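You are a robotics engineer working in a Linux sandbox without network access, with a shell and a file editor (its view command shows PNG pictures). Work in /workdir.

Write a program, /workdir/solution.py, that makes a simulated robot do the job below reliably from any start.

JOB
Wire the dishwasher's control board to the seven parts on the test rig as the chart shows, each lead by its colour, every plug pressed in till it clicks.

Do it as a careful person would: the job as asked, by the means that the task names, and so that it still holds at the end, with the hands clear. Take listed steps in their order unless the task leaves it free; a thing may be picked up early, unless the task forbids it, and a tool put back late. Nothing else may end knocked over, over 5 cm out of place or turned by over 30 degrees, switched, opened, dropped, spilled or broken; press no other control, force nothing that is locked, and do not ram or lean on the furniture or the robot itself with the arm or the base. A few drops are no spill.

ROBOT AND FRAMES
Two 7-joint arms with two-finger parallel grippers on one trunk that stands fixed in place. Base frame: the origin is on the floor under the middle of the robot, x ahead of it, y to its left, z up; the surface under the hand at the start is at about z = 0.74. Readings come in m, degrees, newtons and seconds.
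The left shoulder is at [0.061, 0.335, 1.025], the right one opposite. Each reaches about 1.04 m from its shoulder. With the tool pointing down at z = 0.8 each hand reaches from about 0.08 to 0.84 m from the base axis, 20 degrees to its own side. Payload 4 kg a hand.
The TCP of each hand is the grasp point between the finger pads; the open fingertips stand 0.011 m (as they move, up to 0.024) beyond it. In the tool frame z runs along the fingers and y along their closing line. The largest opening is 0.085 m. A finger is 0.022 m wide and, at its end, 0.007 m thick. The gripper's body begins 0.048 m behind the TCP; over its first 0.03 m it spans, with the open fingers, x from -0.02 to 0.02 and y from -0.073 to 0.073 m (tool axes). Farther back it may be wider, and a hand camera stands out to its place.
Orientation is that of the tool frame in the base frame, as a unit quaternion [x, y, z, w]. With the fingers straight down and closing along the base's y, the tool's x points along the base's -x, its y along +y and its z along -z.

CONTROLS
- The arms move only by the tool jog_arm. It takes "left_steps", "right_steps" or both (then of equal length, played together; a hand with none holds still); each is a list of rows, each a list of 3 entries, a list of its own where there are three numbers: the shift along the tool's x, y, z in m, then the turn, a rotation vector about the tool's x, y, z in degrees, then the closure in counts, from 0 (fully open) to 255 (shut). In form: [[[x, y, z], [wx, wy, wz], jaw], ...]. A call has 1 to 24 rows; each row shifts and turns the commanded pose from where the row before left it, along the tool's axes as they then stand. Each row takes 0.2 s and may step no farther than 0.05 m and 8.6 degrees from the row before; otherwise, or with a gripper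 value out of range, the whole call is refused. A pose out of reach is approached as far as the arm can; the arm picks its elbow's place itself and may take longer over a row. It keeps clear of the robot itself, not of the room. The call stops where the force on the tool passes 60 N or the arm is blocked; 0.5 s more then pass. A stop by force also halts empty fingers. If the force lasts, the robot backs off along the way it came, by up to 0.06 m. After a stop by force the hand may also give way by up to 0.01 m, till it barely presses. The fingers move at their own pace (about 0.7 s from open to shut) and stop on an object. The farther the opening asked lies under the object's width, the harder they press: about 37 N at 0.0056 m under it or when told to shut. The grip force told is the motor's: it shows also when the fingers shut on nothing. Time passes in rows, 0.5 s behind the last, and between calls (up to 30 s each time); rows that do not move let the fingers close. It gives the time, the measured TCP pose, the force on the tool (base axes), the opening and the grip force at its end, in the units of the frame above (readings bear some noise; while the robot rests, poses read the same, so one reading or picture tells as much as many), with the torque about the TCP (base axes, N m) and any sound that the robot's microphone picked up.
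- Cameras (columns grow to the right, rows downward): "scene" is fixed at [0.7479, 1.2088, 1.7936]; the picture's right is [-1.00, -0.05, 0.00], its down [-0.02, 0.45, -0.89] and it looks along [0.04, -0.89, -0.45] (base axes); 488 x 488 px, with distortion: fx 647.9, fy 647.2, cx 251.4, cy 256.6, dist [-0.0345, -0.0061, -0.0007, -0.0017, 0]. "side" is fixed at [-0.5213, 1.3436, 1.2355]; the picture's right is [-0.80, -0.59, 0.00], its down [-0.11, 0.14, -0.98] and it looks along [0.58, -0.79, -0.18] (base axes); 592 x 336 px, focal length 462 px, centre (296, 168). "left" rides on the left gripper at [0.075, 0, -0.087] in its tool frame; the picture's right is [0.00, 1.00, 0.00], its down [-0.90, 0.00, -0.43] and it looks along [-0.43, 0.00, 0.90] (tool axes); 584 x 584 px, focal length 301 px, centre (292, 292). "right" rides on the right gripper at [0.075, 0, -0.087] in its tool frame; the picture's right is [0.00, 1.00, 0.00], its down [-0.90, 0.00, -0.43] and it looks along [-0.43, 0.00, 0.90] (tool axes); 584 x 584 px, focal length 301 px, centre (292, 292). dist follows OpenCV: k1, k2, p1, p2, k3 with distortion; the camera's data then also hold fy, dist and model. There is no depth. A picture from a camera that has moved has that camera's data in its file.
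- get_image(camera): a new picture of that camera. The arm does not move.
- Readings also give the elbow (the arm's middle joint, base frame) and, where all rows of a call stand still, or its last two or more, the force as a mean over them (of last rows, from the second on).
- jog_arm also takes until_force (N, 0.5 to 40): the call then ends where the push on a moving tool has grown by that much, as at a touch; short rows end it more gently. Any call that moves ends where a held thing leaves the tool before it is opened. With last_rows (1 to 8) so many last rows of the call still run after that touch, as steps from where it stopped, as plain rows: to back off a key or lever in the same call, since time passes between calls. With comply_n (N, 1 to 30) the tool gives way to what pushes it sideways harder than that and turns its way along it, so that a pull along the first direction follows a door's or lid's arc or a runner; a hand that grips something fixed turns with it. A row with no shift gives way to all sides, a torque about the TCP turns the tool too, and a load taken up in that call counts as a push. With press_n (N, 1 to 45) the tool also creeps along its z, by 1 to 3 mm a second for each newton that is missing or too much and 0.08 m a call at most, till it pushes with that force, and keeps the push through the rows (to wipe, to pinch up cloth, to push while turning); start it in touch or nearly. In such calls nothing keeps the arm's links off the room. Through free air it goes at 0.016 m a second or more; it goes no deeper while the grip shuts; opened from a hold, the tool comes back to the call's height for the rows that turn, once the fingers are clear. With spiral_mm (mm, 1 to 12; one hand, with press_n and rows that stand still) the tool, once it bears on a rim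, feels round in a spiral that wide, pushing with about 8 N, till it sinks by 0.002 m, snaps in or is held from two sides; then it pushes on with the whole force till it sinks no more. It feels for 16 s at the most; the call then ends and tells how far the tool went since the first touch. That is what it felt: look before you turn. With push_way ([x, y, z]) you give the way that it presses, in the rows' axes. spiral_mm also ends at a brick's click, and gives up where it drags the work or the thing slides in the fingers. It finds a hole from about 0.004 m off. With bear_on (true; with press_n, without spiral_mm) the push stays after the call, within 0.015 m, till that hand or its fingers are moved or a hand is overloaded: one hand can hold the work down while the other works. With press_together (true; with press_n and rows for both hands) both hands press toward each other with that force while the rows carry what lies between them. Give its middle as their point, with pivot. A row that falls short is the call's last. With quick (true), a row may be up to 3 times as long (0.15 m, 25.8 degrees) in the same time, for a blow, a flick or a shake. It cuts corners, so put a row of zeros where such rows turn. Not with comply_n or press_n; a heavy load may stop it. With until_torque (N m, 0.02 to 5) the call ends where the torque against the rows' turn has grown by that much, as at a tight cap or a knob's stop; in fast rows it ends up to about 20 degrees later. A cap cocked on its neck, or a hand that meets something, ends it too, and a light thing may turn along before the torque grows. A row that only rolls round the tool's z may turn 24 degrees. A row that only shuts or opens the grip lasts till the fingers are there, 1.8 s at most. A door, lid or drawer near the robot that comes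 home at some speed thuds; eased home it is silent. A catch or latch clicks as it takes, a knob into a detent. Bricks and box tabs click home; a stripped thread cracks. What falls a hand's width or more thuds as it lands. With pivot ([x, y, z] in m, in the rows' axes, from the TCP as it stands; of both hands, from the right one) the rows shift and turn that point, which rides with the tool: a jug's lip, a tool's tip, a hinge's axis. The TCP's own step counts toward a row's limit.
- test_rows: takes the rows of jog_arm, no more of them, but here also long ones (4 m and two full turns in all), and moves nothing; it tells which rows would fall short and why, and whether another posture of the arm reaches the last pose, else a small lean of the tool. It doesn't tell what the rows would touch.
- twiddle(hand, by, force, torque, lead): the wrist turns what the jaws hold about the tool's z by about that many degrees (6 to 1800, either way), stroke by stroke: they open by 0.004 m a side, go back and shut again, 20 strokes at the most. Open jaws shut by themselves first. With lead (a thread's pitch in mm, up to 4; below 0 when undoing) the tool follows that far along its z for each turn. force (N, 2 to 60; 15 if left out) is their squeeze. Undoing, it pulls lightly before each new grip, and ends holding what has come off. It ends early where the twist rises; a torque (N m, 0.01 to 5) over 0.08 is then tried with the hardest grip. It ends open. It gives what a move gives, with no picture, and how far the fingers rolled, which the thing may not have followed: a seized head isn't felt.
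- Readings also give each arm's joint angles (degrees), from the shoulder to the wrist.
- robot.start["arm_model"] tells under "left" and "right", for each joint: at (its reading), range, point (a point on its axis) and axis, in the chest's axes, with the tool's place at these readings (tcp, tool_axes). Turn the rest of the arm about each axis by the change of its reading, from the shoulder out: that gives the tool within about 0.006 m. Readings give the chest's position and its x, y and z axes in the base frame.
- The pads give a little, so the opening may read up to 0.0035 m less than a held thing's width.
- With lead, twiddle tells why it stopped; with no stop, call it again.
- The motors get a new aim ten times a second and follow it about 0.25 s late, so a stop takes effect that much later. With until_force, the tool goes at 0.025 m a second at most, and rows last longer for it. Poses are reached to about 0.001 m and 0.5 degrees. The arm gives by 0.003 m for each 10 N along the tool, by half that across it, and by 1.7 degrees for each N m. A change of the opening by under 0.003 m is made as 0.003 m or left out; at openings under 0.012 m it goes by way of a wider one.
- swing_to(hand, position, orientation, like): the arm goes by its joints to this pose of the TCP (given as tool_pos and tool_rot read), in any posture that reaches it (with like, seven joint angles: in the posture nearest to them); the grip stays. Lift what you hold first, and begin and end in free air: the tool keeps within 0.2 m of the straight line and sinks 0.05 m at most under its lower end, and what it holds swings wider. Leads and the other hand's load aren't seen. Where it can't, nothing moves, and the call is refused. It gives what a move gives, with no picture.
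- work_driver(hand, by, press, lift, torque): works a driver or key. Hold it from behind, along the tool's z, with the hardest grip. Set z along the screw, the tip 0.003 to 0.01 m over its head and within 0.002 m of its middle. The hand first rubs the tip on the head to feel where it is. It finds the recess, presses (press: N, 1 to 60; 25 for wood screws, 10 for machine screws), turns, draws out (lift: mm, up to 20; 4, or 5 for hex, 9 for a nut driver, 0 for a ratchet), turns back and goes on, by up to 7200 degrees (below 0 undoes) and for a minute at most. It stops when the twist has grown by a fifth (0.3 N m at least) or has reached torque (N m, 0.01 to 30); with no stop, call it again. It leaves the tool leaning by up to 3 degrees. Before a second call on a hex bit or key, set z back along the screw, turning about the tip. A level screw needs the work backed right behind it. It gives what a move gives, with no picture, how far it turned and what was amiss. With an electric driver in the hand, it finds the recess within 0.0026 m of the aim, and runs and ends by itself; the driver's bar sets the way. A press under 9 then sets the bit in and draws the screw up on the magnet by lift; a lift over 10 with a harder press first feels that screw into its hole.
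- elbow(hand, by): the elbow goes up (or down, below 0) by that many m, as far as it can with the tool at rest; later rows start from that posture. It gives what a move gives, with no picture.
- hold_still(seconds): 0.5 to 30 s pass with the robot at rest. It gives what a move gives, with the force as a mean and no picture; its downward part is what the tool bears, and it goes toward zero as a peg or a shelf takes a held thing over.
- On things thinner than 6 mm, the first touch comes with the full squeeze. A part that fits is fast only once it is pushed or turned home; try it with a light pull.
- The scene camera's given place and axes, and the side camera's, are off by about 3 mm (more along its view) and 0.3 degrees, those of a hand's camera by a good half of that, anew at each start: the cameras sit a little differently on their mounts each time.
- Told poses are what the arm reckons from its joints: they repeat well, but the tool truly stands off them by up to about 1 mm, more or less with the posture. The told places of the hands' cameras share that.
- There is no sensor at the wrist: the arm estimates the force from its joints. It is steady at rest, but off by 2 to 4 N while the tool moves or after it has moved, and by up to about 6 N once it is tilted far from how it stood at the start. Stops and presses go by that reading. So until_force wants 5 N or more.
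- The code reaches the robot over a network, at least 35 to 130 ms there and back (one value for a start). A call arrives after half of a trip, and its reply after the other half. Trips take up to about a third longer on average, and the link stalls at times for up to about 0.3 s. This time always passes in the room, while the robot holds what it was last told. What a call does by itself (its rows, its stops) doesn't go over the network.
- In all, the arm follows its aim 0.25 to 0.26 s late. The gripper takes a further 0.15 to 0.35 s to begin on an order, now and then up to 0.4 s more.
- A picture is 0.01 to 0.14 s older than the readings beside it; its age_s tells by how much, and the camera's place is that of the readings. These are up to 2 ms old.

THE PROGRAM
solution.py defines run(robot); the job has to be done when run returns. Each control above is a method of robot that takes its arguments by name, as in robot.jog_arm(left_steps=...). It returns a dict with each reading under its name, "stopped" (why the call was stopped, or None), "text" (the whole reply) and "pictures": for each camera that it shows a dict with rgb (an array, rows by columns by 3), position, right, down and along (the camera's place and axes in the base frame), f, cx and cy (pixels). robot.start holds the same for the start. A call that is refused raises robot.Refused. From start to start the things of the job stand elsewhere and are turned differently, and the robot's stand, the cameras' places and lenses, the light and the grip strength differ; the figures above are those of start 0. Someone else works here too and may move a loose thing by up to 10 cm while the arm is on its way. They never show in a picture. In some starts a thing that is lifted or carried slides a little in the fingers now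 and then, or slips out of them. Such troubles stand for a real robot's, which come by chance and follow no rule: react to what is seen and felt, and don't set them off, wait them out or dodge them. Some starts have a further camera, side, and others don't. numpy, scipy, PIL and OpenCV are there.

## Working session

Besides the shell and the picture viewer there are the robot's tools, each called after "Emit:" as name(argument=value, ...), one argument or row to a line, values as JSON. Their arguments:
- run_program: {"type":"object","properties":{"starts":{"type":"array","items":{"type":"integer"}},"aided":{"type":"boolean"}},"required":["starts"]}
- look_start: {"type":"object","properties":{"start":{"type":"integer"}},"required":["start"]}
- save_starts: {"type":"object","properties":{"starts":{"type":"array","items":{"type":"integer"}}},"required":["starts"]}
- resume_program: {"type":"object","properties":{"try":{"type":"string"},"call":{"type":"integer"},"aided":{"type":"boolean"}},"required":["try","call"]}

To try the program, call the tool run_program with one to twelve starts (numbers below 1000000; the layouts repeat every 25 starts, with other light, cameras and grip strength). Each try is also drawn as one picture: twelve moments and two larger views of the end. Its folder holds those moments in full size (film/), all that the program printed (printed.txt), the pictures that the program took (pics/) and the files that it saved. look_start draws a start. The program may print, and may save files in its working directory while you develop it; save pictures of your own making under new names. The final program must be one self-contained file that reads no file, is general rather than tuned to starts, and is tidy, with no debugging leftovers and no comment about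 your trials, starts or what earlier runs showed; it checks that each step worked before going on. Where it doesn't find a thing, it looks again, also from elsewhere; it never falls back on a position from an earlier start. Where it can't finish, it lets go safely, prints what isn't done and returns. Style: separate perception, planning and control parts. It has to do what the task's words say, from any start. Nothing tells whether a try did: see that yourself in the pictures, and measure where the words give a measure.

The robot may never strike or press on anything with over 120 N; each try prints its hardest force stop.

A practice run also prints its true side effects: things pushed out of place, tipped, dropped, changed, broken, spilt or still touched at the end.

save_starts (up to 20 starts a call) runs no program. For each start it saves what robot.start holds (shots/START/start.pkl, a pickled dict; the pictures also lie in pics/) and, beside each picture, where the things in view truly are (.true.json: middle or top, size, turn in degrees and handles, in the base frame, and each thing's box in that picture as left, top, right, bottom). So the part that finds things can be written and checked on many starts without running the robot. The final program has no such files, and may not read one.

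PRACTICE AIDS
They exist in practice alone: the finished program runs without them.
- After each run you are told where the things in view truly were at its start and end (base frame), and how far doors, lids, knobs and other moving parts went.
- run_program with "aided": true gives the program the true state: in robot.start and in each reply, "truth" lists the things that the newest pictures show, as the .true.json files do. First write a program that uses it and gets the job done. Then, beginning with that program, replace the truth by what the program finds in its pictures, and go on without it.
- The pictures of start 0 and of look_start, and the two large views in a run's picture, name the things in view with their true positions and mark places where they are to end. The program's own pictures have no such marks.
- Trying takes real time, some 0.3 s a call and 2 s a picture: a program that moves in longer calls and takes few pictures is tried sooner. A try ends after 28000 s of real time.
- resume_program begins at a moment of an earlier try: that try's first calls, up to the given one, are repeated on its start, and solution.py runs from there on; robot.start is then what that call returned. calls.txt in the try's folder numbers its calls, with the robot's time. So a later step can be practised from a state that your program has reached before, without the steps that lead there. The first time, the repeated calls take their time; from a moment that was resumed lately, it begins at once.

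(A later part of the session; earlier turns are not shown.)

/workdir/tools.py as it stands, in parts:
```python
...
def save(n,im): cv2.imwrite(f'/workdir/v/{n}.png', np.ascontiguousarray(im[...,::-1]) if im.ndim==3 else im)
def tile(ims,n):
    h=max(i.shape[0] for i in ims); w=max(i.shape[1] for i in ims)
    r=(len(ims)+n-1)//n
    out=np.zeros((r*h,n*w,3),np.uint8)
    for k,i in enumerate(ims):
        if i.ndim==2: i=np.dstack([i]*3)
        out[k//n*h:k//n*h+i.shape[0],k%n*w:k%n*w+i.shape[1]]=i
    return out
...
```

Emit:
run_program(
  starts=[100,101,102,103,104,105,106,107,108,109],
)

```text
start 100: the program ran to its end; ended at 771 s after 555 calls; force stops 0; side effects: none; picture: runs/034_start100/film.png
truly, at the start (base frame, m): yellow harness lead middle [0.6, 0.013, 0.747]; yellow harness plug middle [0.581, -0.083, 0.75], turned -99.0 degrees; yellow harness plug middle [0.619, -0.083, 0.75], turned -88.0 degrees; blue harness lead middle [0.635, -0.754, 0.747]; blue harness plug middle [0.616, -0.658, 0.75], turned -90.0 degrees; blue harness plug middle [0.654, -0.658, 0.75], turned -92.0 degrees; green harness lead middle [0.672, 0.012, 0.747]; green harness plug middle [0.653, -0.084, 0.75], turned -93.0 degrees; green harness plug middle [0.691, -0.084, 0.75], turned -96.0 degrees; red harness lead middle [0.707, -0.753, 0.747]; red harness plug middle [0.688, -0.658, 0.75], turned -88.0 degrees; red harness plug middle [0.726, -0.658, 0.75], turned -87.0 degrees; purple harness lead middle [0.744, 0.012, 0.747]; purple harness plug middle [0.725, -0.084, 0.75], turned -99.0 degrees; purple harness plug middle [0.763, -0.084, 0.75], turned -88.0 degrees; black harness lead middle [0.779, -0.754, 0.747]
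truly, at the end (base frame, m): yellow harness lead middle [0.65, -0.29, 0.833]; yellow harness plug middle [0.678, -0.239, 0.782], turned 179.0 degrees; yellow harness plug middle [0.577, -0.294, 0.788], turned 0.0 degrees; blue harness lead middle [0.676, -0.244, 0.802]; blue harness plug middle [0.752, -0.271, 0.782], turned 0.0 degrees; blue harness plug middle [0.578, -0.249, 0.788], turned -179.0 degrees; green harness lead middle [0.645, -0.403, 0.817]; green harness plug middle [0.676, -0.339, 0.782], turned -179.0 degrees; green harness plug middle [0.573, -0.432, 0.788], turned -1.0 degrees; red harness lead middle [0.676, -0.348, 0.803]; red harness plug middle [0.75, -0.39, 0.782], turned -1.0 degrees; red harness plug middle [0.575, -0.341, 0.788], turned 179.0 degrees; purple harness lead middle [0.641, -0.5, 0.809]; purple harness plug middle [0.673, -0.439, 0.782], turned 179.0 degrees; purple harness plug middle [0.571, -0.525, 0.788], turned 0.0 degrees; black harness lead middle [0.678, -0.435, 0.813]
purple lead: stopped in row 7 (left hand): the held thing left the tool; the commanded pose is now the measured one
black lead: the right hand missed the plug

start 101: the program ran to its end; ended at 729 s after 525 calls; force stops 0; side effects: none; picture: runs/034_start101/film.png
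truly, at the start (base frame, m): yellow harness lead middle [0.607, 0.036, 0.747]; yellow harness plug middle [0.575, -0.056, 0.75], turned -106.0 degrees; yellow harness plug middle [0.613, -0.062, 0.75], turned -96.0 degrees; blue harness lead middle [0.645, -0.782, 0.747]; blue harness plug middle [0.613, -0.69, 0.75], turned -82.0 degrees; blue harness plug middle [0.651, -0.685, 0.75], turned -84.0 degrees; green harness lead middle [0.678, 0.026, 0.747]; green harness plug middle [0.647, -0.066, 0.75], turned -101.0 degrees; green harness plug middle [0.684, -0.071, 0.75], turned -103.0 degrees; red harness lead middle [0.716, -0.773, 0.747]; red harness plug middle [0.685, -0.681, 0.75], turned -81.0 degrees; red harness plug middle [0.722, -0.676, 0.75], turned -80.0 degrees; purple harness lead middle [0.749, 0.017, 0.747]; purple harness plug middle [0.718, -0.076, 0.75], turned -106.0 degrees; purple harness plug middle [0.756, -0.081, 0.75], turned -96.0 degrees; black harness lead middle [0.787, -0.764, 0.747]
truly, at the end (base frame, m): yellow harness lead middle [0.667, -0.285, 0.829]; yellow harness plug middle [0.694, -0.23, 0.782], turned -178.0 degrees; yellow harness plug middle [0.595, -0.29, 0.788], turned 2.0 degrees; blue harness lead middle [0.692, -0.234, 0.801]; blue harness plug middle [0.769, -0.258, 0.782], turned 3.0 degrees; blue harness plug middle [0.594, -0.244, 0.788], turned -178.0 degrees; green harness lead middle [0.672, -0.395, 0.82]; green harness plug middle [0.696, -0.33, 0.782], turned -177.0 degrees; green harness plug middle [0.598, -0.428, 0.788], turned 3.0 degrees; red harness lead middle [0.697, -0.339, 0.804]; red harness plug middle [0.772, -0.378, 0.782], turned 2.0 degrees; red harness plug middle [0.596,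 -0.336, 0.788], turned -178.0 degrees; purple harness lead middle [0.67, -0.494, 0.811]; purple harness plug middle [0.699, -0.43, 0.782], turned -178.0 degrees; purple harness plug middle [0.601, -0.52, 0.788], turned 2.0 degrees; black harness lead middle [0.703, -0.424, 0.815]

start 102: the program ran to its end; ended at 743 s after 543 calls; force stops 0; side effects: none; picture: runs/034_start102/film.png
truly, at the start (base frame, m): yellow harness lead middle [0.591, -0.009, 0.747]; yellow harness plug middle [0.574, -0.106, 0.75], turned -97.0 degrees; yellow harness plug middle [0.612, -0.105, 0.75], turned -87.0 degrees; blue harness lead middle [0.636, -0.748, 0.747]; blue harness plug middle [0.615, -0.652, 0.75], turned -89.0 degrees; blue harness plug middle [0.653, -0.652, 0.75], turned -91.0 degrees; green harness lead middle [0.663, -0.008, 0.747]; green harness plug middle [0.646, -0.104, 0.75], turned -91.0 degrees; green harness plug middle [0.684, -0.103, 0.75], turned -94.0 degrees; red harness lead middle [0.707, -0.746, 0.747]; red harness plug middle [0.687, -0.651, 0.75], turned -87.0 degrees; purple harness lead middle [0.735, -0.006, 0.747]; purple harness plug middle [0.718, -0.102, 0.75], turned -97.0 degrees; purple harness plug middle [0.756, -0.101, 0.75], turned -87.0 degrees; black harness lead middle [0.78, -0.746, 0.747]; black harness plug middle [0.797, -0.649, 0.75], turned -94.0 degrees
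truly, at the end (base frame, m): yellow harness lead middle [0.673, -0.268, 0.816]; yellow harness plug middle [0.705, -0.216, 0.782], turned 179.0 degrees; yellow harness plug middle [0.603, -0.271, 0.788], turned -1.0 degrees; blue harness lead middle [0.703, -0.221, 0.802]; blue harness plug middle [0.779, -0.249, 0.782], turned 0.0 degrees; blue harness plug middle [0.605, -0.224, 0.788], turned 178.0 degrees; green harness lead middle [0.673, -0.38, 0.817]; green harness plug middle [0.701, -0.316, 0.782], turned 180.0 degrees; green harness plug middle [0.598, -0.408, 0.788], turned 0.0 degrees; red harness lead middle [0.705, -0.321, 0.819]; red harness plug middle [0.774, -0.369, 0.782], turned -1.0 degrees; red harness plug middle [0.601, -0.316, 0.788], turned 178.0 degrees; purple harness lead middle [0.664, -0.479, 0.811]; purple harness plug middle [0.697, -0.417, 0.782], turned 178.0 degrees; purple harness plug middle [0.594, -0.501, 0.788], turned -1.0 degrees; black harness lead middle [0.702, -0.412, 0.812]

start 103: the program ran to its end; ended at 725 s after 517 calls; force stops 0; side effects: none; picture: runs/034_start103/film.png
truly, at the start (base frame, m): yellow harness lead middle [0.609, 0.023, 0.747]; yellow harness plug middle [0.579, -0.071, 0.75], turned -105.0 degrees; yellow harness plug middle [0.617, -0.075, 0.75], turned -95.0 degrees; blue harness lead middle [0.635, -0.754, 0.747]; blue harness plug middle [0.616, -0.658, 0.75], turned -90.0 degrees; blue harness plug middle [0.654, -0.658, 0.75], turned -92.0 degrees; green harness lead middle [0.68, 0.014, 0.747]; green harness plug middle [0.651, -0.079, 0.75], turned -99.0 degrees; green harness plug middle [0.688, -0.083, 0.75], turned -102.0 degrees; red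 harness lead middle [0.707, -0.753, 0.747]; red harness plug middle [0.688, -0.658, 0.75], turned -88.0 degrees; red harness plug middle [0.726, -0.658, 0.75], turned -87.0 degrees; purple harness lead middle [0.752, 0.006, 0.747]; purple harness plug middle [0.722, -0.087, 0.75], turned -105.0 degrees; purple harness plug middle [0.76, -0.091, 0.75], turned -95.0 degrees; black harness lead middle [0.779, -0.754, 0.747]
truly, at the end (base frame, m): yellow harness lead middle [0.645, -0.291, 0.835]; yellow harness plug middle [0.67, -0.237, 0.782], turned -177.0 degrees; yellow harness plug middle [0.572, -0.299, 0.788], turned 4.0 degrees; blue harness lead middle [0.669, -0.241, 0.801]; blue harness plug middle [0.746, -0.264, 0.782], turned 4.0 degrees; blue harness plug middle [0.571, -0.253, 0.788], turned -176.0 degrees; green harness lead middle [0.649, -0.402, 0.817]; green harness plug middle [0.674, -0.337, 0.782], turned -177.0 degrees; green harness plug middle [0.577, -0.437, 0.788], turned 4.0 degrees; red harness lead middle [0.674, -0.346, 0.803]; red harness plug middle [0.751, -0.384, 0.782], turned 4.0 degrees; red harness plug middle [0.574, -0.345, 0.788], turned -177.0 degrees; purple harness lead middle [0.649, -0.503, 0.813]; purple harness plug middle [0.677, -0.437, 0.782], turned -177.0 degrees; purple harness plug middle [0.581, -0.529, 0.788], turned 3.0 degrees; black harness lead middle [0.682, -0.432, 0.812]

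start 104: the program ran to its end; ended at 716 s after 524 calls; force stops 0; side effects: none; picture: runs/034_start104/film.png
truly, at the start (base frame, m): yellow harness lead middle [0.588, -0.021, 0.747]; yellow harness plug middle [0.576, -0.118, 0.75], turned -94.0 degrees; yellow harness plug middle [0.614, -0.115, 0.75], turned -84.0 degrees; blue harness lead middle [0.635, -0.738, 0.747]; blue harness plug middle [0.613, -0.643, 0.75], turned -88.0 degrees; blue harness plug middle [0.651, -0.642, 0.75], turned -90.0 degrees; green harness lead middle [0.66, -0.016, 0.747]; green harness plug middle [0.648, -0.113, 0.75], turned -89.0 degrees; green harness plug middle [0.686, -0.11, 0.75], turned -92.0 degrees; red harness lead middle [0.706, -0.736, 0.747]; red harness plug middle [0.685, -0.641, 0.75], turned -87.0 degrees; red harness plug middle [0.723, -0.64, 0.75], turned -86.0 degrees; purple harness lead middle [0.731, -0.011, 0.747]; purple harness plug middle [0.72, -0.108, 0.75], turned -94.0 degrees; purple harness plug middle [0.757, -0.105, 0.75], turned -84.0 degrees; black harness lead middle [0.779, -0.734, 0.747]
truly, at the end (base frame, m): yellow harness lead middle [0.66, -0.28, 0.835]; yellow harness plug middle [0.687, -0.227, 0.782], turned -178.0 degrees; yellow harness plug middle [0.588, -0.287, 0.788], turned 3.0 degrees; blue harness lead middle [0.685, -0.232, 0.802]; blue harness plug middle [0.762, -0.255, 0.782], turned 3.0 degrees; blue harness plug middle [0.587, -0.242, 0.788], turned -177.0 degrees; green harness lead middle [0.662, -0.393, 0.817]; green harness plug middle [0.689, -0.327, 0.782], turned -178.0 degrees; green harness plug middle [0.592, -0.426, 0.788], turned 3.0 degrees; red harness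 lead middle [0.69, -0.337, 0.804]; red harness plug middle [0.766, -0.375, 0.782], turned 3.0 degrees; red harness plug middle [0.59, -0.333, 0.788], turned -179.0 degrees; purple harness lead middle [0.663, -0.49, 0.811]; purple harness plug middle [0.692, -0.427, 0.782], turned -178.0 degrees; purple harness plug middle [0.594, -0.518, 0.788], turned 2.0 degrees; black harness lead middle [0.697, -0.422, 0.813]
black lead: the right hand missed the plug

start 105: the program ran to its end; ended at 760 s after 542 calls; force stops 0; side effects: none; picture: runs/034_start105/film.png
truly, at the start (base frame, m): yellow harness lead middle [0.595, 0.001, 0.747]; yellow harness plug middle [0.581, -0.096, 0.75], turned -96.0 degrees; yellow harness plug middle [0.619, -0.094, 0.75], turned -86.0 degrees; blue harness lead middle [0.641, -0.757, 0.747]; blue harness plug middle [0.616, -0.662, 0.75], turned -86.0 degrees; blue harness plug middle [0.654, -0.66, 0.75], turned -88.0 degrees; green harness lead middle [0.667, 0.004, 0.747]; green harness plug middle [0.653, -0.093, 0.75], turned -90.0 degrees; green harness plug middle [0.691, -0.091, 0.75], turned -93.0 degrees; red harness lead middle [0.712, -0.753, 0.747]; red harness plug middle [0.688, -0.658, 0.75], turned -85.0 degrees; red harness plug middle [0.726, -0.656, 0.75], turned -84.0 degrees; purple harness lead middle [0.739, 0.007, 0.747]; purple harness plug middle [0.725, -0.09, 0.75], turned -96.0 degrees; purple harness plug middle [0.763, -0.088, 0.75], turned -86.0 degrees; black harness lead middle [0.785, -0.749, 0.747]
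truly, at the end (base frame, m): yellow harness lead middle [0.671, -0.26, 0.835]; yellow harness plug middle [0.698, -0.208, 0.782], turned -178.0 degrees; yellow harness plug middle [0.598, -0.265, 0.788], turned 0.0 degrees; blue harness lead middle [0.697, -0.211, 0.801]; blue harness plug middle [0.773, -0.237, 0.782], turned 1.0 degrees; blue harness plug middle [0.599, -0.22, 0.788], turned -179.0 degrees; green harness lead middle [0.674, -0.372, 0.819]; green harness plug middle [0.698, -0.308, 0.782], turned -179.0 degrees; green harness plug middle [0.599, -0.404, 0.788], turned 1.0 degrees; red harness lead middle [0.699, -0.317, 0.804]; red harness plug middle [0.773, -0.357, 0.782], turned 2.0 degrees; red harness plug middle [0.599, -0.312, 0.788], turned -179.0 degrees; purple harness lead middle [0.669, -0.464, 0.802]; purple harness plug middle [0.699, -0.408, 0.782], turned -180.0 degrees; purple harness plug middle [0.599, -0.496, 0.788], turned 1.0 degrees; black harness lead middle [0.703, -0.403, 0.814]

start 106: the program ran to its end; ended at 741 s after 520 calls; force stops 0; side effects: none; picture: runs/034_start106/film.png
truly, at the start (base frame, m): yellow harness lead middle [0.597, -0.017, 0.747]; yellow harness plug middle [0.578, -0.113, 0.75], turned -98.0 degrees; yellow harness plug middle [0.616, -0.113, 0.75], turned -88.0 degrees; blue harness lead middle [0.635, -0.754, 0.747]; blue harness plug middle [0.616, -0.658, 0.75], turned -90.0 degrees; blue harness plug middle [0.654, -0.658, 0.75], turned -92.0 degrees; green harness lead middle [0.669, -0.017, 0.747]; green harness plug middle [0.65, -0.113, 0.75], turned -93.0 degrees; green harness plug middle [0.688, -0.112, 0.75], turned -96.0 degrees; red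 harness lead middle [0.707, -0.753, 0.747]; red harness plug middle [0.688, -0.658, 0.75], turned -88.0 degrees; red harness plug middle [0.726, -0.658, 0.75], turned -87.0 degrees; purple harness lead middle [0.741, -0.016, 0.747]; purple harness plug middle [0.722, -0.112, 0.75], turned -98.0 degrees; purple harness plug middle [0.76, -0.112, 0.75], turned -88.0 degrees; black harness lead middle [0.779, -0.754, 0.747]
truly, at the end (base frame, m): yellow harness lead middle [0.654, -0.306, 0.815]; yellow harness plug middle [0.684, -0.255, 0.782], turned -179.0 degrees; yellow harness plug middle [0.584, -0.313, 0.788], turned 1.0 degrees; blue harness lead middle [0.683, -0.259, 0.802]; blue harness plug middle [0.759, -0.285, 0.782], turned 1.0 degrees; blue harness plug middle [0.584, -0.267, 0.788], turned -180.0 degrees; green harness lead middle [0.659, -0.419, 0.82]; green harness plug middle [0.684, -0.355, 0.782], turned -179.0 degrees; green harness plug middle [0.584, -0.451, 0.788], turned 1.0 degrees; red harness lead middle [0.687, -0.359, 0.819]; red harness plug middle [0.759, -0.404, 0.782], turned 1.0 degrees; red harness plug middle [0.584, -0.359, 0.788], turned 180.0 degrees; purple harness lead middle [0.655, -0.517, 0.81]; purple harness plug middle [0.684, -0.455, 0.782], turned -180.0 degrees; purple harness plug middle [0.584, -0.543, 0.788], turned 1.0 degrees; black harness lead middle [0.689, -0.45, 0.815]

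start 107: the program ran to its end; ended at 731 s after 540 calls; force stops 0; side effects: none; picture: runs/034_start107/film.png
truly, at the start (base frame, m): yellow harness lead middle [0.599, -0.007, 0.747]; yellow harness plug middle [0.58, -0.103, 0.75], turned -98.0 degrees; yellow harness plug middle [0.618, -0.103, 0.75], turned -89.0 degrees; blue harness lead middle [0.624, -0.772, 0.747]; blue harness plug middle [0.618, -0.675, 0.75], turned -97.0 degrees; blue harness plug middle [0.655, -0.68, 0.75], turned -99.0 degrees; green harness lead middle [0.671, -0.007, 0.747]; green harness plug middle [0.652, -0.103, 0.75], turned -92.0 degrees; green harness plug middle [0.69, -0.103, 0.75], turned -96.0 degrees; red harness lead middle [0.695, -0.782, 0.747]; red harness plug middle [0.689, -0.684, 0.75], turned -96.0 degrees; red harness plug middle [0.727, -0.689, 0.75], turned -95.0 degrees; purple harness lead middle [0.743, -0.007, 0.747]; purple harness plug middle [0.724, -0.103, 0.75], turned -98.0 degrees; purple harness plug middle [0.762, -0.103, 0.75], turned -89.0 degrees; black harness lead middle [0.767, -0.791, 0.747]
truly, at the end (base frame, m): yellow harness lead middle [0.665, -0.273, 0.836]; yellow harness plug middle [0.695, -0.222, 0.782], turned 176.0 degrees; yellow harness plug middle [0.591, -0.273, 0.788], turned -4.0 degrees; blue harness lead middle [0.693, -0.227, 0.802]; blue harness plug middle [0.768, -0.257, 0.782], turned -3.0 degrees; blue harness plug middle [0.594, -0.227, 0.788], turned 178.0 degrees; green harness lead middle [0.657, -0.385, 0.824]; green harness plug middle [0.688, -0.322, 0.782], turned 177.0 degrees; green harness plug middle [0.581, -0.411, 0.788], turned -2.0 degrees; red harness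 lead middle [0.688, -0.332, 0.804]; red harness plug middle [0.759, -0.377, 0.782], turned -3.0 degrees; red harness plug middle [0.588, -0.319, 0.788], turned 176.0 degrees; purple harness lead middle [0.647, -0.48, 0.809]; purple harness plug middle [0.681, -0.422, 0.782], turned 177.0 degrees; purple harness plug middle [0.575, -0.502, 0.788], turned -3.0 degrees; black harness lead middle [0.691, -0.419, 0.84]

start 108: the program ran to its end; ended at 719 s after 524 calls; force stops 0; side effects: none; picture: runs/034_start108/film.png
truly, at the start (base frame, m): yellow harness lead middle [0.592, 0.015, 0.747]; yellow harness plug middle [0.579, -0.082, 0.75], turned -95.0 degrees; yellow harness plug middle [0.617, -0.08, 0.75], turned -85.0 degrees; blue harness lead middle [0.635, -0.754, 0.747]; blue harness plug middle [0.616, -0.658, 0.75], turned -90.0 degrees; blue harness plug middle [0.654, -0.658, 0.75], turned -92.0 degrees; green harness lead middle [0.664, 0.019, 0.747]; green harness plug middle [0.651, -0.078, 0.75], turned -89.0 degrees; green harness plug middle [0.689, -0.076, 0.75], turned -92.0 degrees; red harness lead middle [0.707, -0.753, 0.747]; red harness plug middle [0.688, -0.658, 0.75], turned -88.0 degrees; red harness plug middle [0.726, -0.658, 0.75], turned -87.0 degrees; purple harness lead middle [0.736, 0.023, 0.747]; purple harness plug middle [0.723, -0.074, 0.75], turned -95.0 degrees; purple harness plug middle [0.761, -0.071, 0.75], turned -85.0 degrees; black harness lead middle [0.779, -0.754, 0.747]
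truly, at the end (base frame, m): yellow harness lead middle [0.651, -0.302, 0.834]; yellow harness plug middle [0.678, -0.25, 0.782], turned 180.0 degrees; yellow harness plug middle [0.577, -0.306, 0.788], turned 0.0 degrees; blue harness lead middle [0.677, -0.255, 0.801]; blue harness plug middle [0.753, -0.282, 0.782], turned 0.0 degrees; blue harness plug middle [0.578, -0.261, 0.788], turned 179.0 degrees; green harness lead middle [0.648, -0.414, 0.819]; green harness plug middle [0.676, -0.351, 0.782], turned 180.0 degrees; green harness plug middle [0.574, -0.444, 0.788], turned 0.0 degrees; red harness lead middle [0.676, -0.36, 0.804]; red harness plug middle [0.75, -0.402, 0.782], turned 0.0 degrees; red harness plug middle [0.576, -0.352, 0.788], turned 179.0 degrees; purple harness lead middle [0.644, -0.512, 0.81]; purple harness plug middle [0.674, -0.451, 0.782], turned 179.0 degrees; purple harness plug middle [0.573, -0.537, 0.788], turned 0.0 degrees; black harness lead middle [0.678, -0.445, 0.813]

start 109: the program ran to its end; ended at 716 s after 526 calls; force stops 0; side effects: none; picture: runs/034_start109/film.png
truly, at the start (base frame, m): yellow harness lead middle [0.599, -0.007, 0.747]; yellow harness plug middle [0.58, -0.103, 0.75], turned -98.0 degrees; yellow harness plug middle [0.618, -0.103, 0.75], turned -89.0 degrees; blue harness lead middle [0.63, -0.762, 0.747]; blue harness plug middle [0.613, -0.666, 0.75], turned -91.0 degrees; blue harness plug middle [0.651, -0.667, 0.75], turned -93.0 degrees; green harness lead middle [0.671, -0.007, 0.747]; green harness plug middle [0.652, -0.103, 0.75], turned -92.0 degrees; green harness plug middle [0.69, -0.103, 0.75], turned -96.0 degrees; red harness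 lead middle [0.701, -0.764, 0.747]; red harness plug middle [0.685, -0.668, 0.75], turned -90.0 degrees; red harness plug middle [0.723, -0.669, 0.75], turned -89.0 degrees; purple harness lead middle [0.743, -0.007, 0.747]; purple harness plug middle [0.724, -0.103, 0.75], turned -98.0 degrees; purple harness plug middle [0.762, -0.103, 0.75], turned -89.0 degrees; black harness lead middle [0.774, -0.767, 0.747]
truly, at the end (base frame, m): yellow harness lead middle [0.647, -0.286, 0.828]; yellow harness plug middle [0.674, -0.233, 0.782], turned -179.0 degrees; yellow harness plug middle [0.575, -0.291, 0.788], turned 2.0 degrees; blue harness lead middle [0.673, -0.237, 0.802]; blue harness plug middle [0.749, -0.262, 0.782], turned 2.0 degrees; blue harness plug middle [0.574, -0.246, 0.788], turned -179.0 degrees; green harness lead middle [0.649, -0.397, 0.818]; green harness plug middle [0.675, -0.333, 0.782], turned -179.0 degrees; green harness plug middle [0.576, -0.429, 0.788], turned 2.0 degrees; red harness lead middle [0.675, -0.342, 0.804]; red harness plug middle [0.75, -0.382, 0.782], turned 2.0 degrees; red harness plug middle [0.575, -0.338, 0.788], turned -178.0 degrees; purple harness lead middle [0.646, -0.495, 0.81]; purple harness plug middle [0.676, -0.433, 0.782], turned -179.0 degrees; purple harness plug middle [0.577, -0.522, 0.788], turned 1.0 degrees; black harness lead middle [0.68, -0.427, 0.813]
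```

```bash
cd /workdir; md5sum solution.py; for s in 100 101 102 103 104 105 106 107 108 109; do echo -n "$s:[$(grep -c . runs/034_start$s/printed.txt) lines, $(grep -c 'Not done' runs/034_start$s/printed.txt) not done] "; done; echo; ls runs/034_start100 | head; ls runs/034_start100/pics | tail -4; python3 - <<'E'
import glob,cv2,numpy as np
from tools import *
ims=[]
for s in range(100,110):
    f=sorted(glob.glob(f'runs/034_start{s}/pics/*_right.png'))[-1]
    im=cv2.imread(f)[...,::-1][60:330,50:540].copy(); cv2.putText(im,str(s),(4,22),0,.8,(255,255,0),2); ims.append(im)
save('a',tile(ims,3))
E
```

```text
885589481c5ec383edf99a1b681e56d9  solution.py
100:[2 lines, 0 not done] 101:[0 lines, 0 not done] 102:[0 lines, 0 not done] 103:[0 lines, 0 not done] 104:[1 lines, 0 not done] 105:[0 lines, 0 not done] 106:[0 lines, 0 not done] 107:[0 lines, 0 not done] 108:[0 lines, 0 not done] 109:[0 lines, 0 not done] 
calls.txt
film
film.png
pics
printed.txt
solution.py
594_right.json
594_right.png
605_right.json
605_right.png
```

View /workdir/v/a.png

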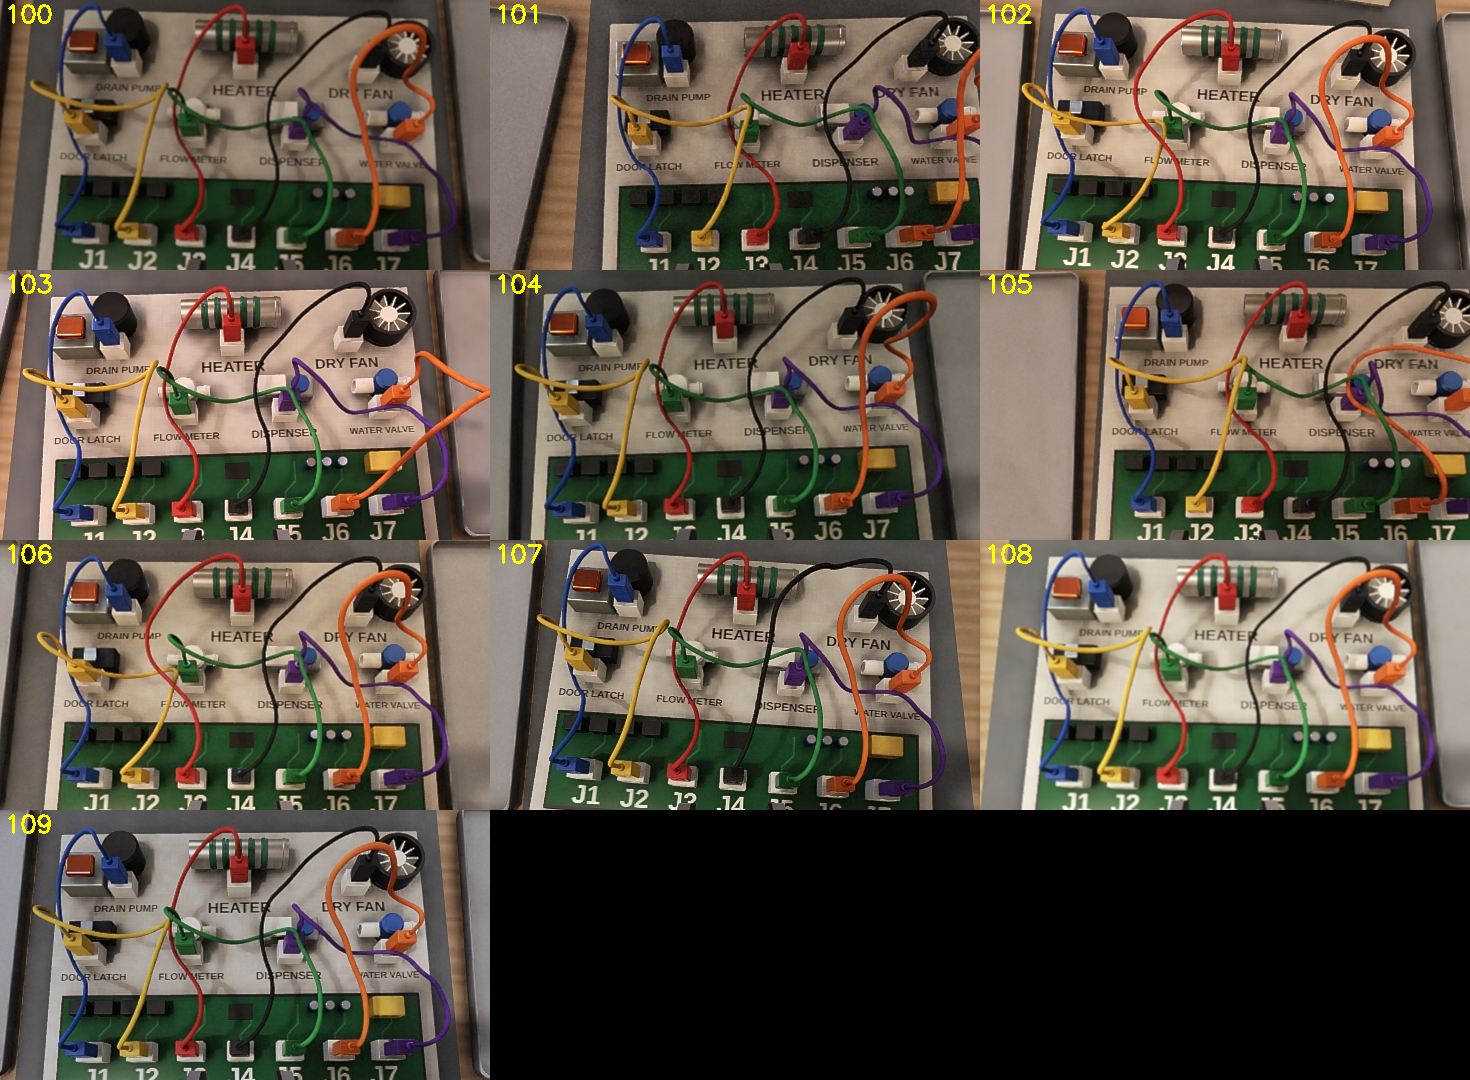

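```bash
cd /workdir && md5sum solution.py old/final_a.py && python3 -m py_compile solution.py && wc -l solution.py && grep -nE "open\(|np\.load|imread|imwrite|pickle|truth" solution.py; ls; ls -d */ | head -30
```

```text
885589481c5ec383edf99a1b681e56d9  solution.py
885589481c5ec383edf99a1b681e56d9  old/final_a.py
1173 solution.py
__pycache__
build.sh
e1.py
e2.py
e3.py
e4.py
e5.py
e6.py
ed.py
f.sh
inj.py
inj_now.py
k1.py
k2.py
k3.py
kin0.py
lg.sh
lib0.py
m1.py
mkinj.py
mkres.py
mock.py
off.py
old
patch28.py
patch29.py
patch30.py
patch31.py
patch32.py
patch33.py
patch34.py
patch35.py
pics
res_late.py
res_now.py
rp.py
rp2.py
rp3.py
rp4.py
runs
shots
sm.py
sm2.sh
solution.py
src
start0
t1.py
t10.py
t12.py
t13.py
t14.py
t15.py
t2.py
t3.py
t4.py
t5.py
t6.py
t7.py
t8.py
t9.py
tools.py
v
wb0.pkl
wb0.py
wb1.py
wb2.py
wb3.py
x1.py
x2.py
__pycache__/
old/
pics/
runs/
shots/
src/
start0/
v/
```

```bash
cd /workdir && for d in $(find . -maxdepth 3 -name printed.txt | grep -E "034" | sort); do echo "== $d"; cat $d | cut -c1-200 | head -20; done; echo; for d in $(find . -maxdepth 3 -name printed.txt | grep -E "033" | sort); do echo "== $d"; grep -iE "not done|forced|drop|slip" $d | cut -c1-200 | head -12; done
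```

```text
== ./runs/034_start100/printed.txt
purple lead: stopped in row 7 (left hand): the held thing left the tool; the commanded pose is now the measured one
black lead: the right hand missed the plug
== ./runs/034_start101/printed.txt
== ./runs/034_start102/printed.txt
== ./runs/034_start103/printed.txt
== ./runs/034_start104/printed.txt
black lead: the right hand missed the plug
== ./runs/034_start105/printed.txt
== ./runs/034_start106/printed.txt
== ./runs/034_start107/printed.txt
== ./runs/034_start108/printed.txt
== ./runs/034_start109/printed.txt

== ./runs/033_start94/printed.txt
== ./runs/033_start96/printed.txt
== ./runs/033_start97/printed.txt
== ./runs/033_start98/printed.txt
== ./runs/033_start99/printed.txt
```

```bash
cd /workdir && cat sm2.sh; bash sm2.sh 033 94 96 97 98 99 2>&1 | cut -c1-260 | head -120; echo; cat inj_now.py | head -40 | cut -c1-260
```

```text
#!/bin/bash
r=$1; shift
python3 /workdir/sm.py $r 2000 "$@" | sed -e 's/\[[0-9]* forced drop\]//g' -e 's/free [a-z]* plug was not seen/unseen/g' -e 's/free [a-z]* plug hangs too low/too low/g' -e 's/\[[0-9]* Not done[^]]*\]//g' -e 's/held thing left tool/lost/g' | grep .
94  pur:PGC#rTCL[82 too low]rCLKI~TI~~~~@~~HUs[174 right has lost plug]r.Us{186 pop}CL[204 too low]Dr. gre:PGC#rTCLKITI@.w red:PGCIT#r.Us{404 pop}CLKI~TI. 
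96  ora:PGC#rTCLKITI. yel:PGC#rTCLKITI. blu:PGCIT#r.Us{321 pop}CLKITI. 
97  gre:PGC#rTCLKITI. red:PGC#rTCL[198 left missed plug]rCLKITI~. bla:PGCIT#{313 thud}r.Us{330 pop}CL[349 unseen]rCL[371 unseen]rCL[393 unseen]Dr.w 
98  blu:PGC#rTCLKITI. red:PGC#{160 thud}rCLKITI. bla:PGCIT#{289 thud}r.Us{303 pop}CL[319 a pose is out of reach]rCL[337 a pose is out of reach]rCL[344 a pose is out of reach]Der.[355 Stopped: a pose is out of reach]D 
99  gre:PGCIT#r.Us{85 pop}CL[104 too low]rCL[127 a pose is out of reach]rCL[147 too low]Dr. yel:PGCIT#r.Us{227 pop}CLKITI.w bla:PGC#rTCLKITI. 



# ---- dev: forced drops, to exercise the recoveries. (colour, step, nth entry into the step, nth jog in it, hand)
_PLANS={5696: [('only', 0, 0, 0, 0), ('purple', 'carry', 1, 3, 'r'), ('green', 'carry', 1, 3, 'r'), ('red', 'take', 1, 1, 'l')], 4207: [('only', 0, 0, 0, 0), ('orange', 'carry', 1, 3, 'r'), ('yellow', 'carry', 1, 3, 'r'), ('blue', 'carry', 2, 3, 'r')], 5913: [
_I={'plan':[],'entry':{},'jog':0}
def _count(name):
    f=getattr(Job,name)
    def g(self,*a,**k):
        col=a[0] if a and a[0] in CHART else _S['colour']
        _I['entry'][col,name]=_I['entry'].get((col,name),0)+1; _I['jog']=0
        return f(self,*a,**k)
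    setattr(Job,name,g)
for _n in 'pick regrip catch carry plug_in take unplug'.split(): _count(_n)
_move=Arms.move
def _m(s,*a,**k):
    _move(s,*a,**k); _I['jog']+=1
    for it in list(_I['plan']):
        c,st,n,j,side=it
        if (c,st,n,j)==(_S['colour'],_S['step'],_I['entry'].get((c,st)),_I['jog']):
            _I['plan'].remove(it); log('## FORCED DROP',it)
            for h in s.hands:
                if h.side[0] in side: s.grip(h,120); s.stay(h,3); s.grip(h,SHUT)
            raise Trouble('forced drop')
Arms.move=_m
_regrip=Job.regrip
def _rg(self,colour):
    for it in list(_I['plan']):
        if it[:2]==(colour,'slip'):
            _I['plan'].remove(it); log('## FORCED SLIP',it); s=self.arms; h=s.right
            _move(s,{h:raised(h.pose,h.pose.p[2]+it[3]/1000)})
            s.grip(h,140); s.stay(h,2); s.grip(h,SHUT)
            raise Trouble('forced drop')
    return _regrip(self,colour)
Job.regrip=_rg
_press=Arms.press
def _p(s,hand,force,**k):
    for it in _I['plan']:
        if it[0]==_S['colour'] and it[1]=='weak' and (_S['step']!='press_home' or it[2]>0):
            if _S['step']=='press_home' and force==2: _I['plan'][_I['plan'].index(it)]=(it[0],'done',0,0,0)
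            force=min(force,12)
```

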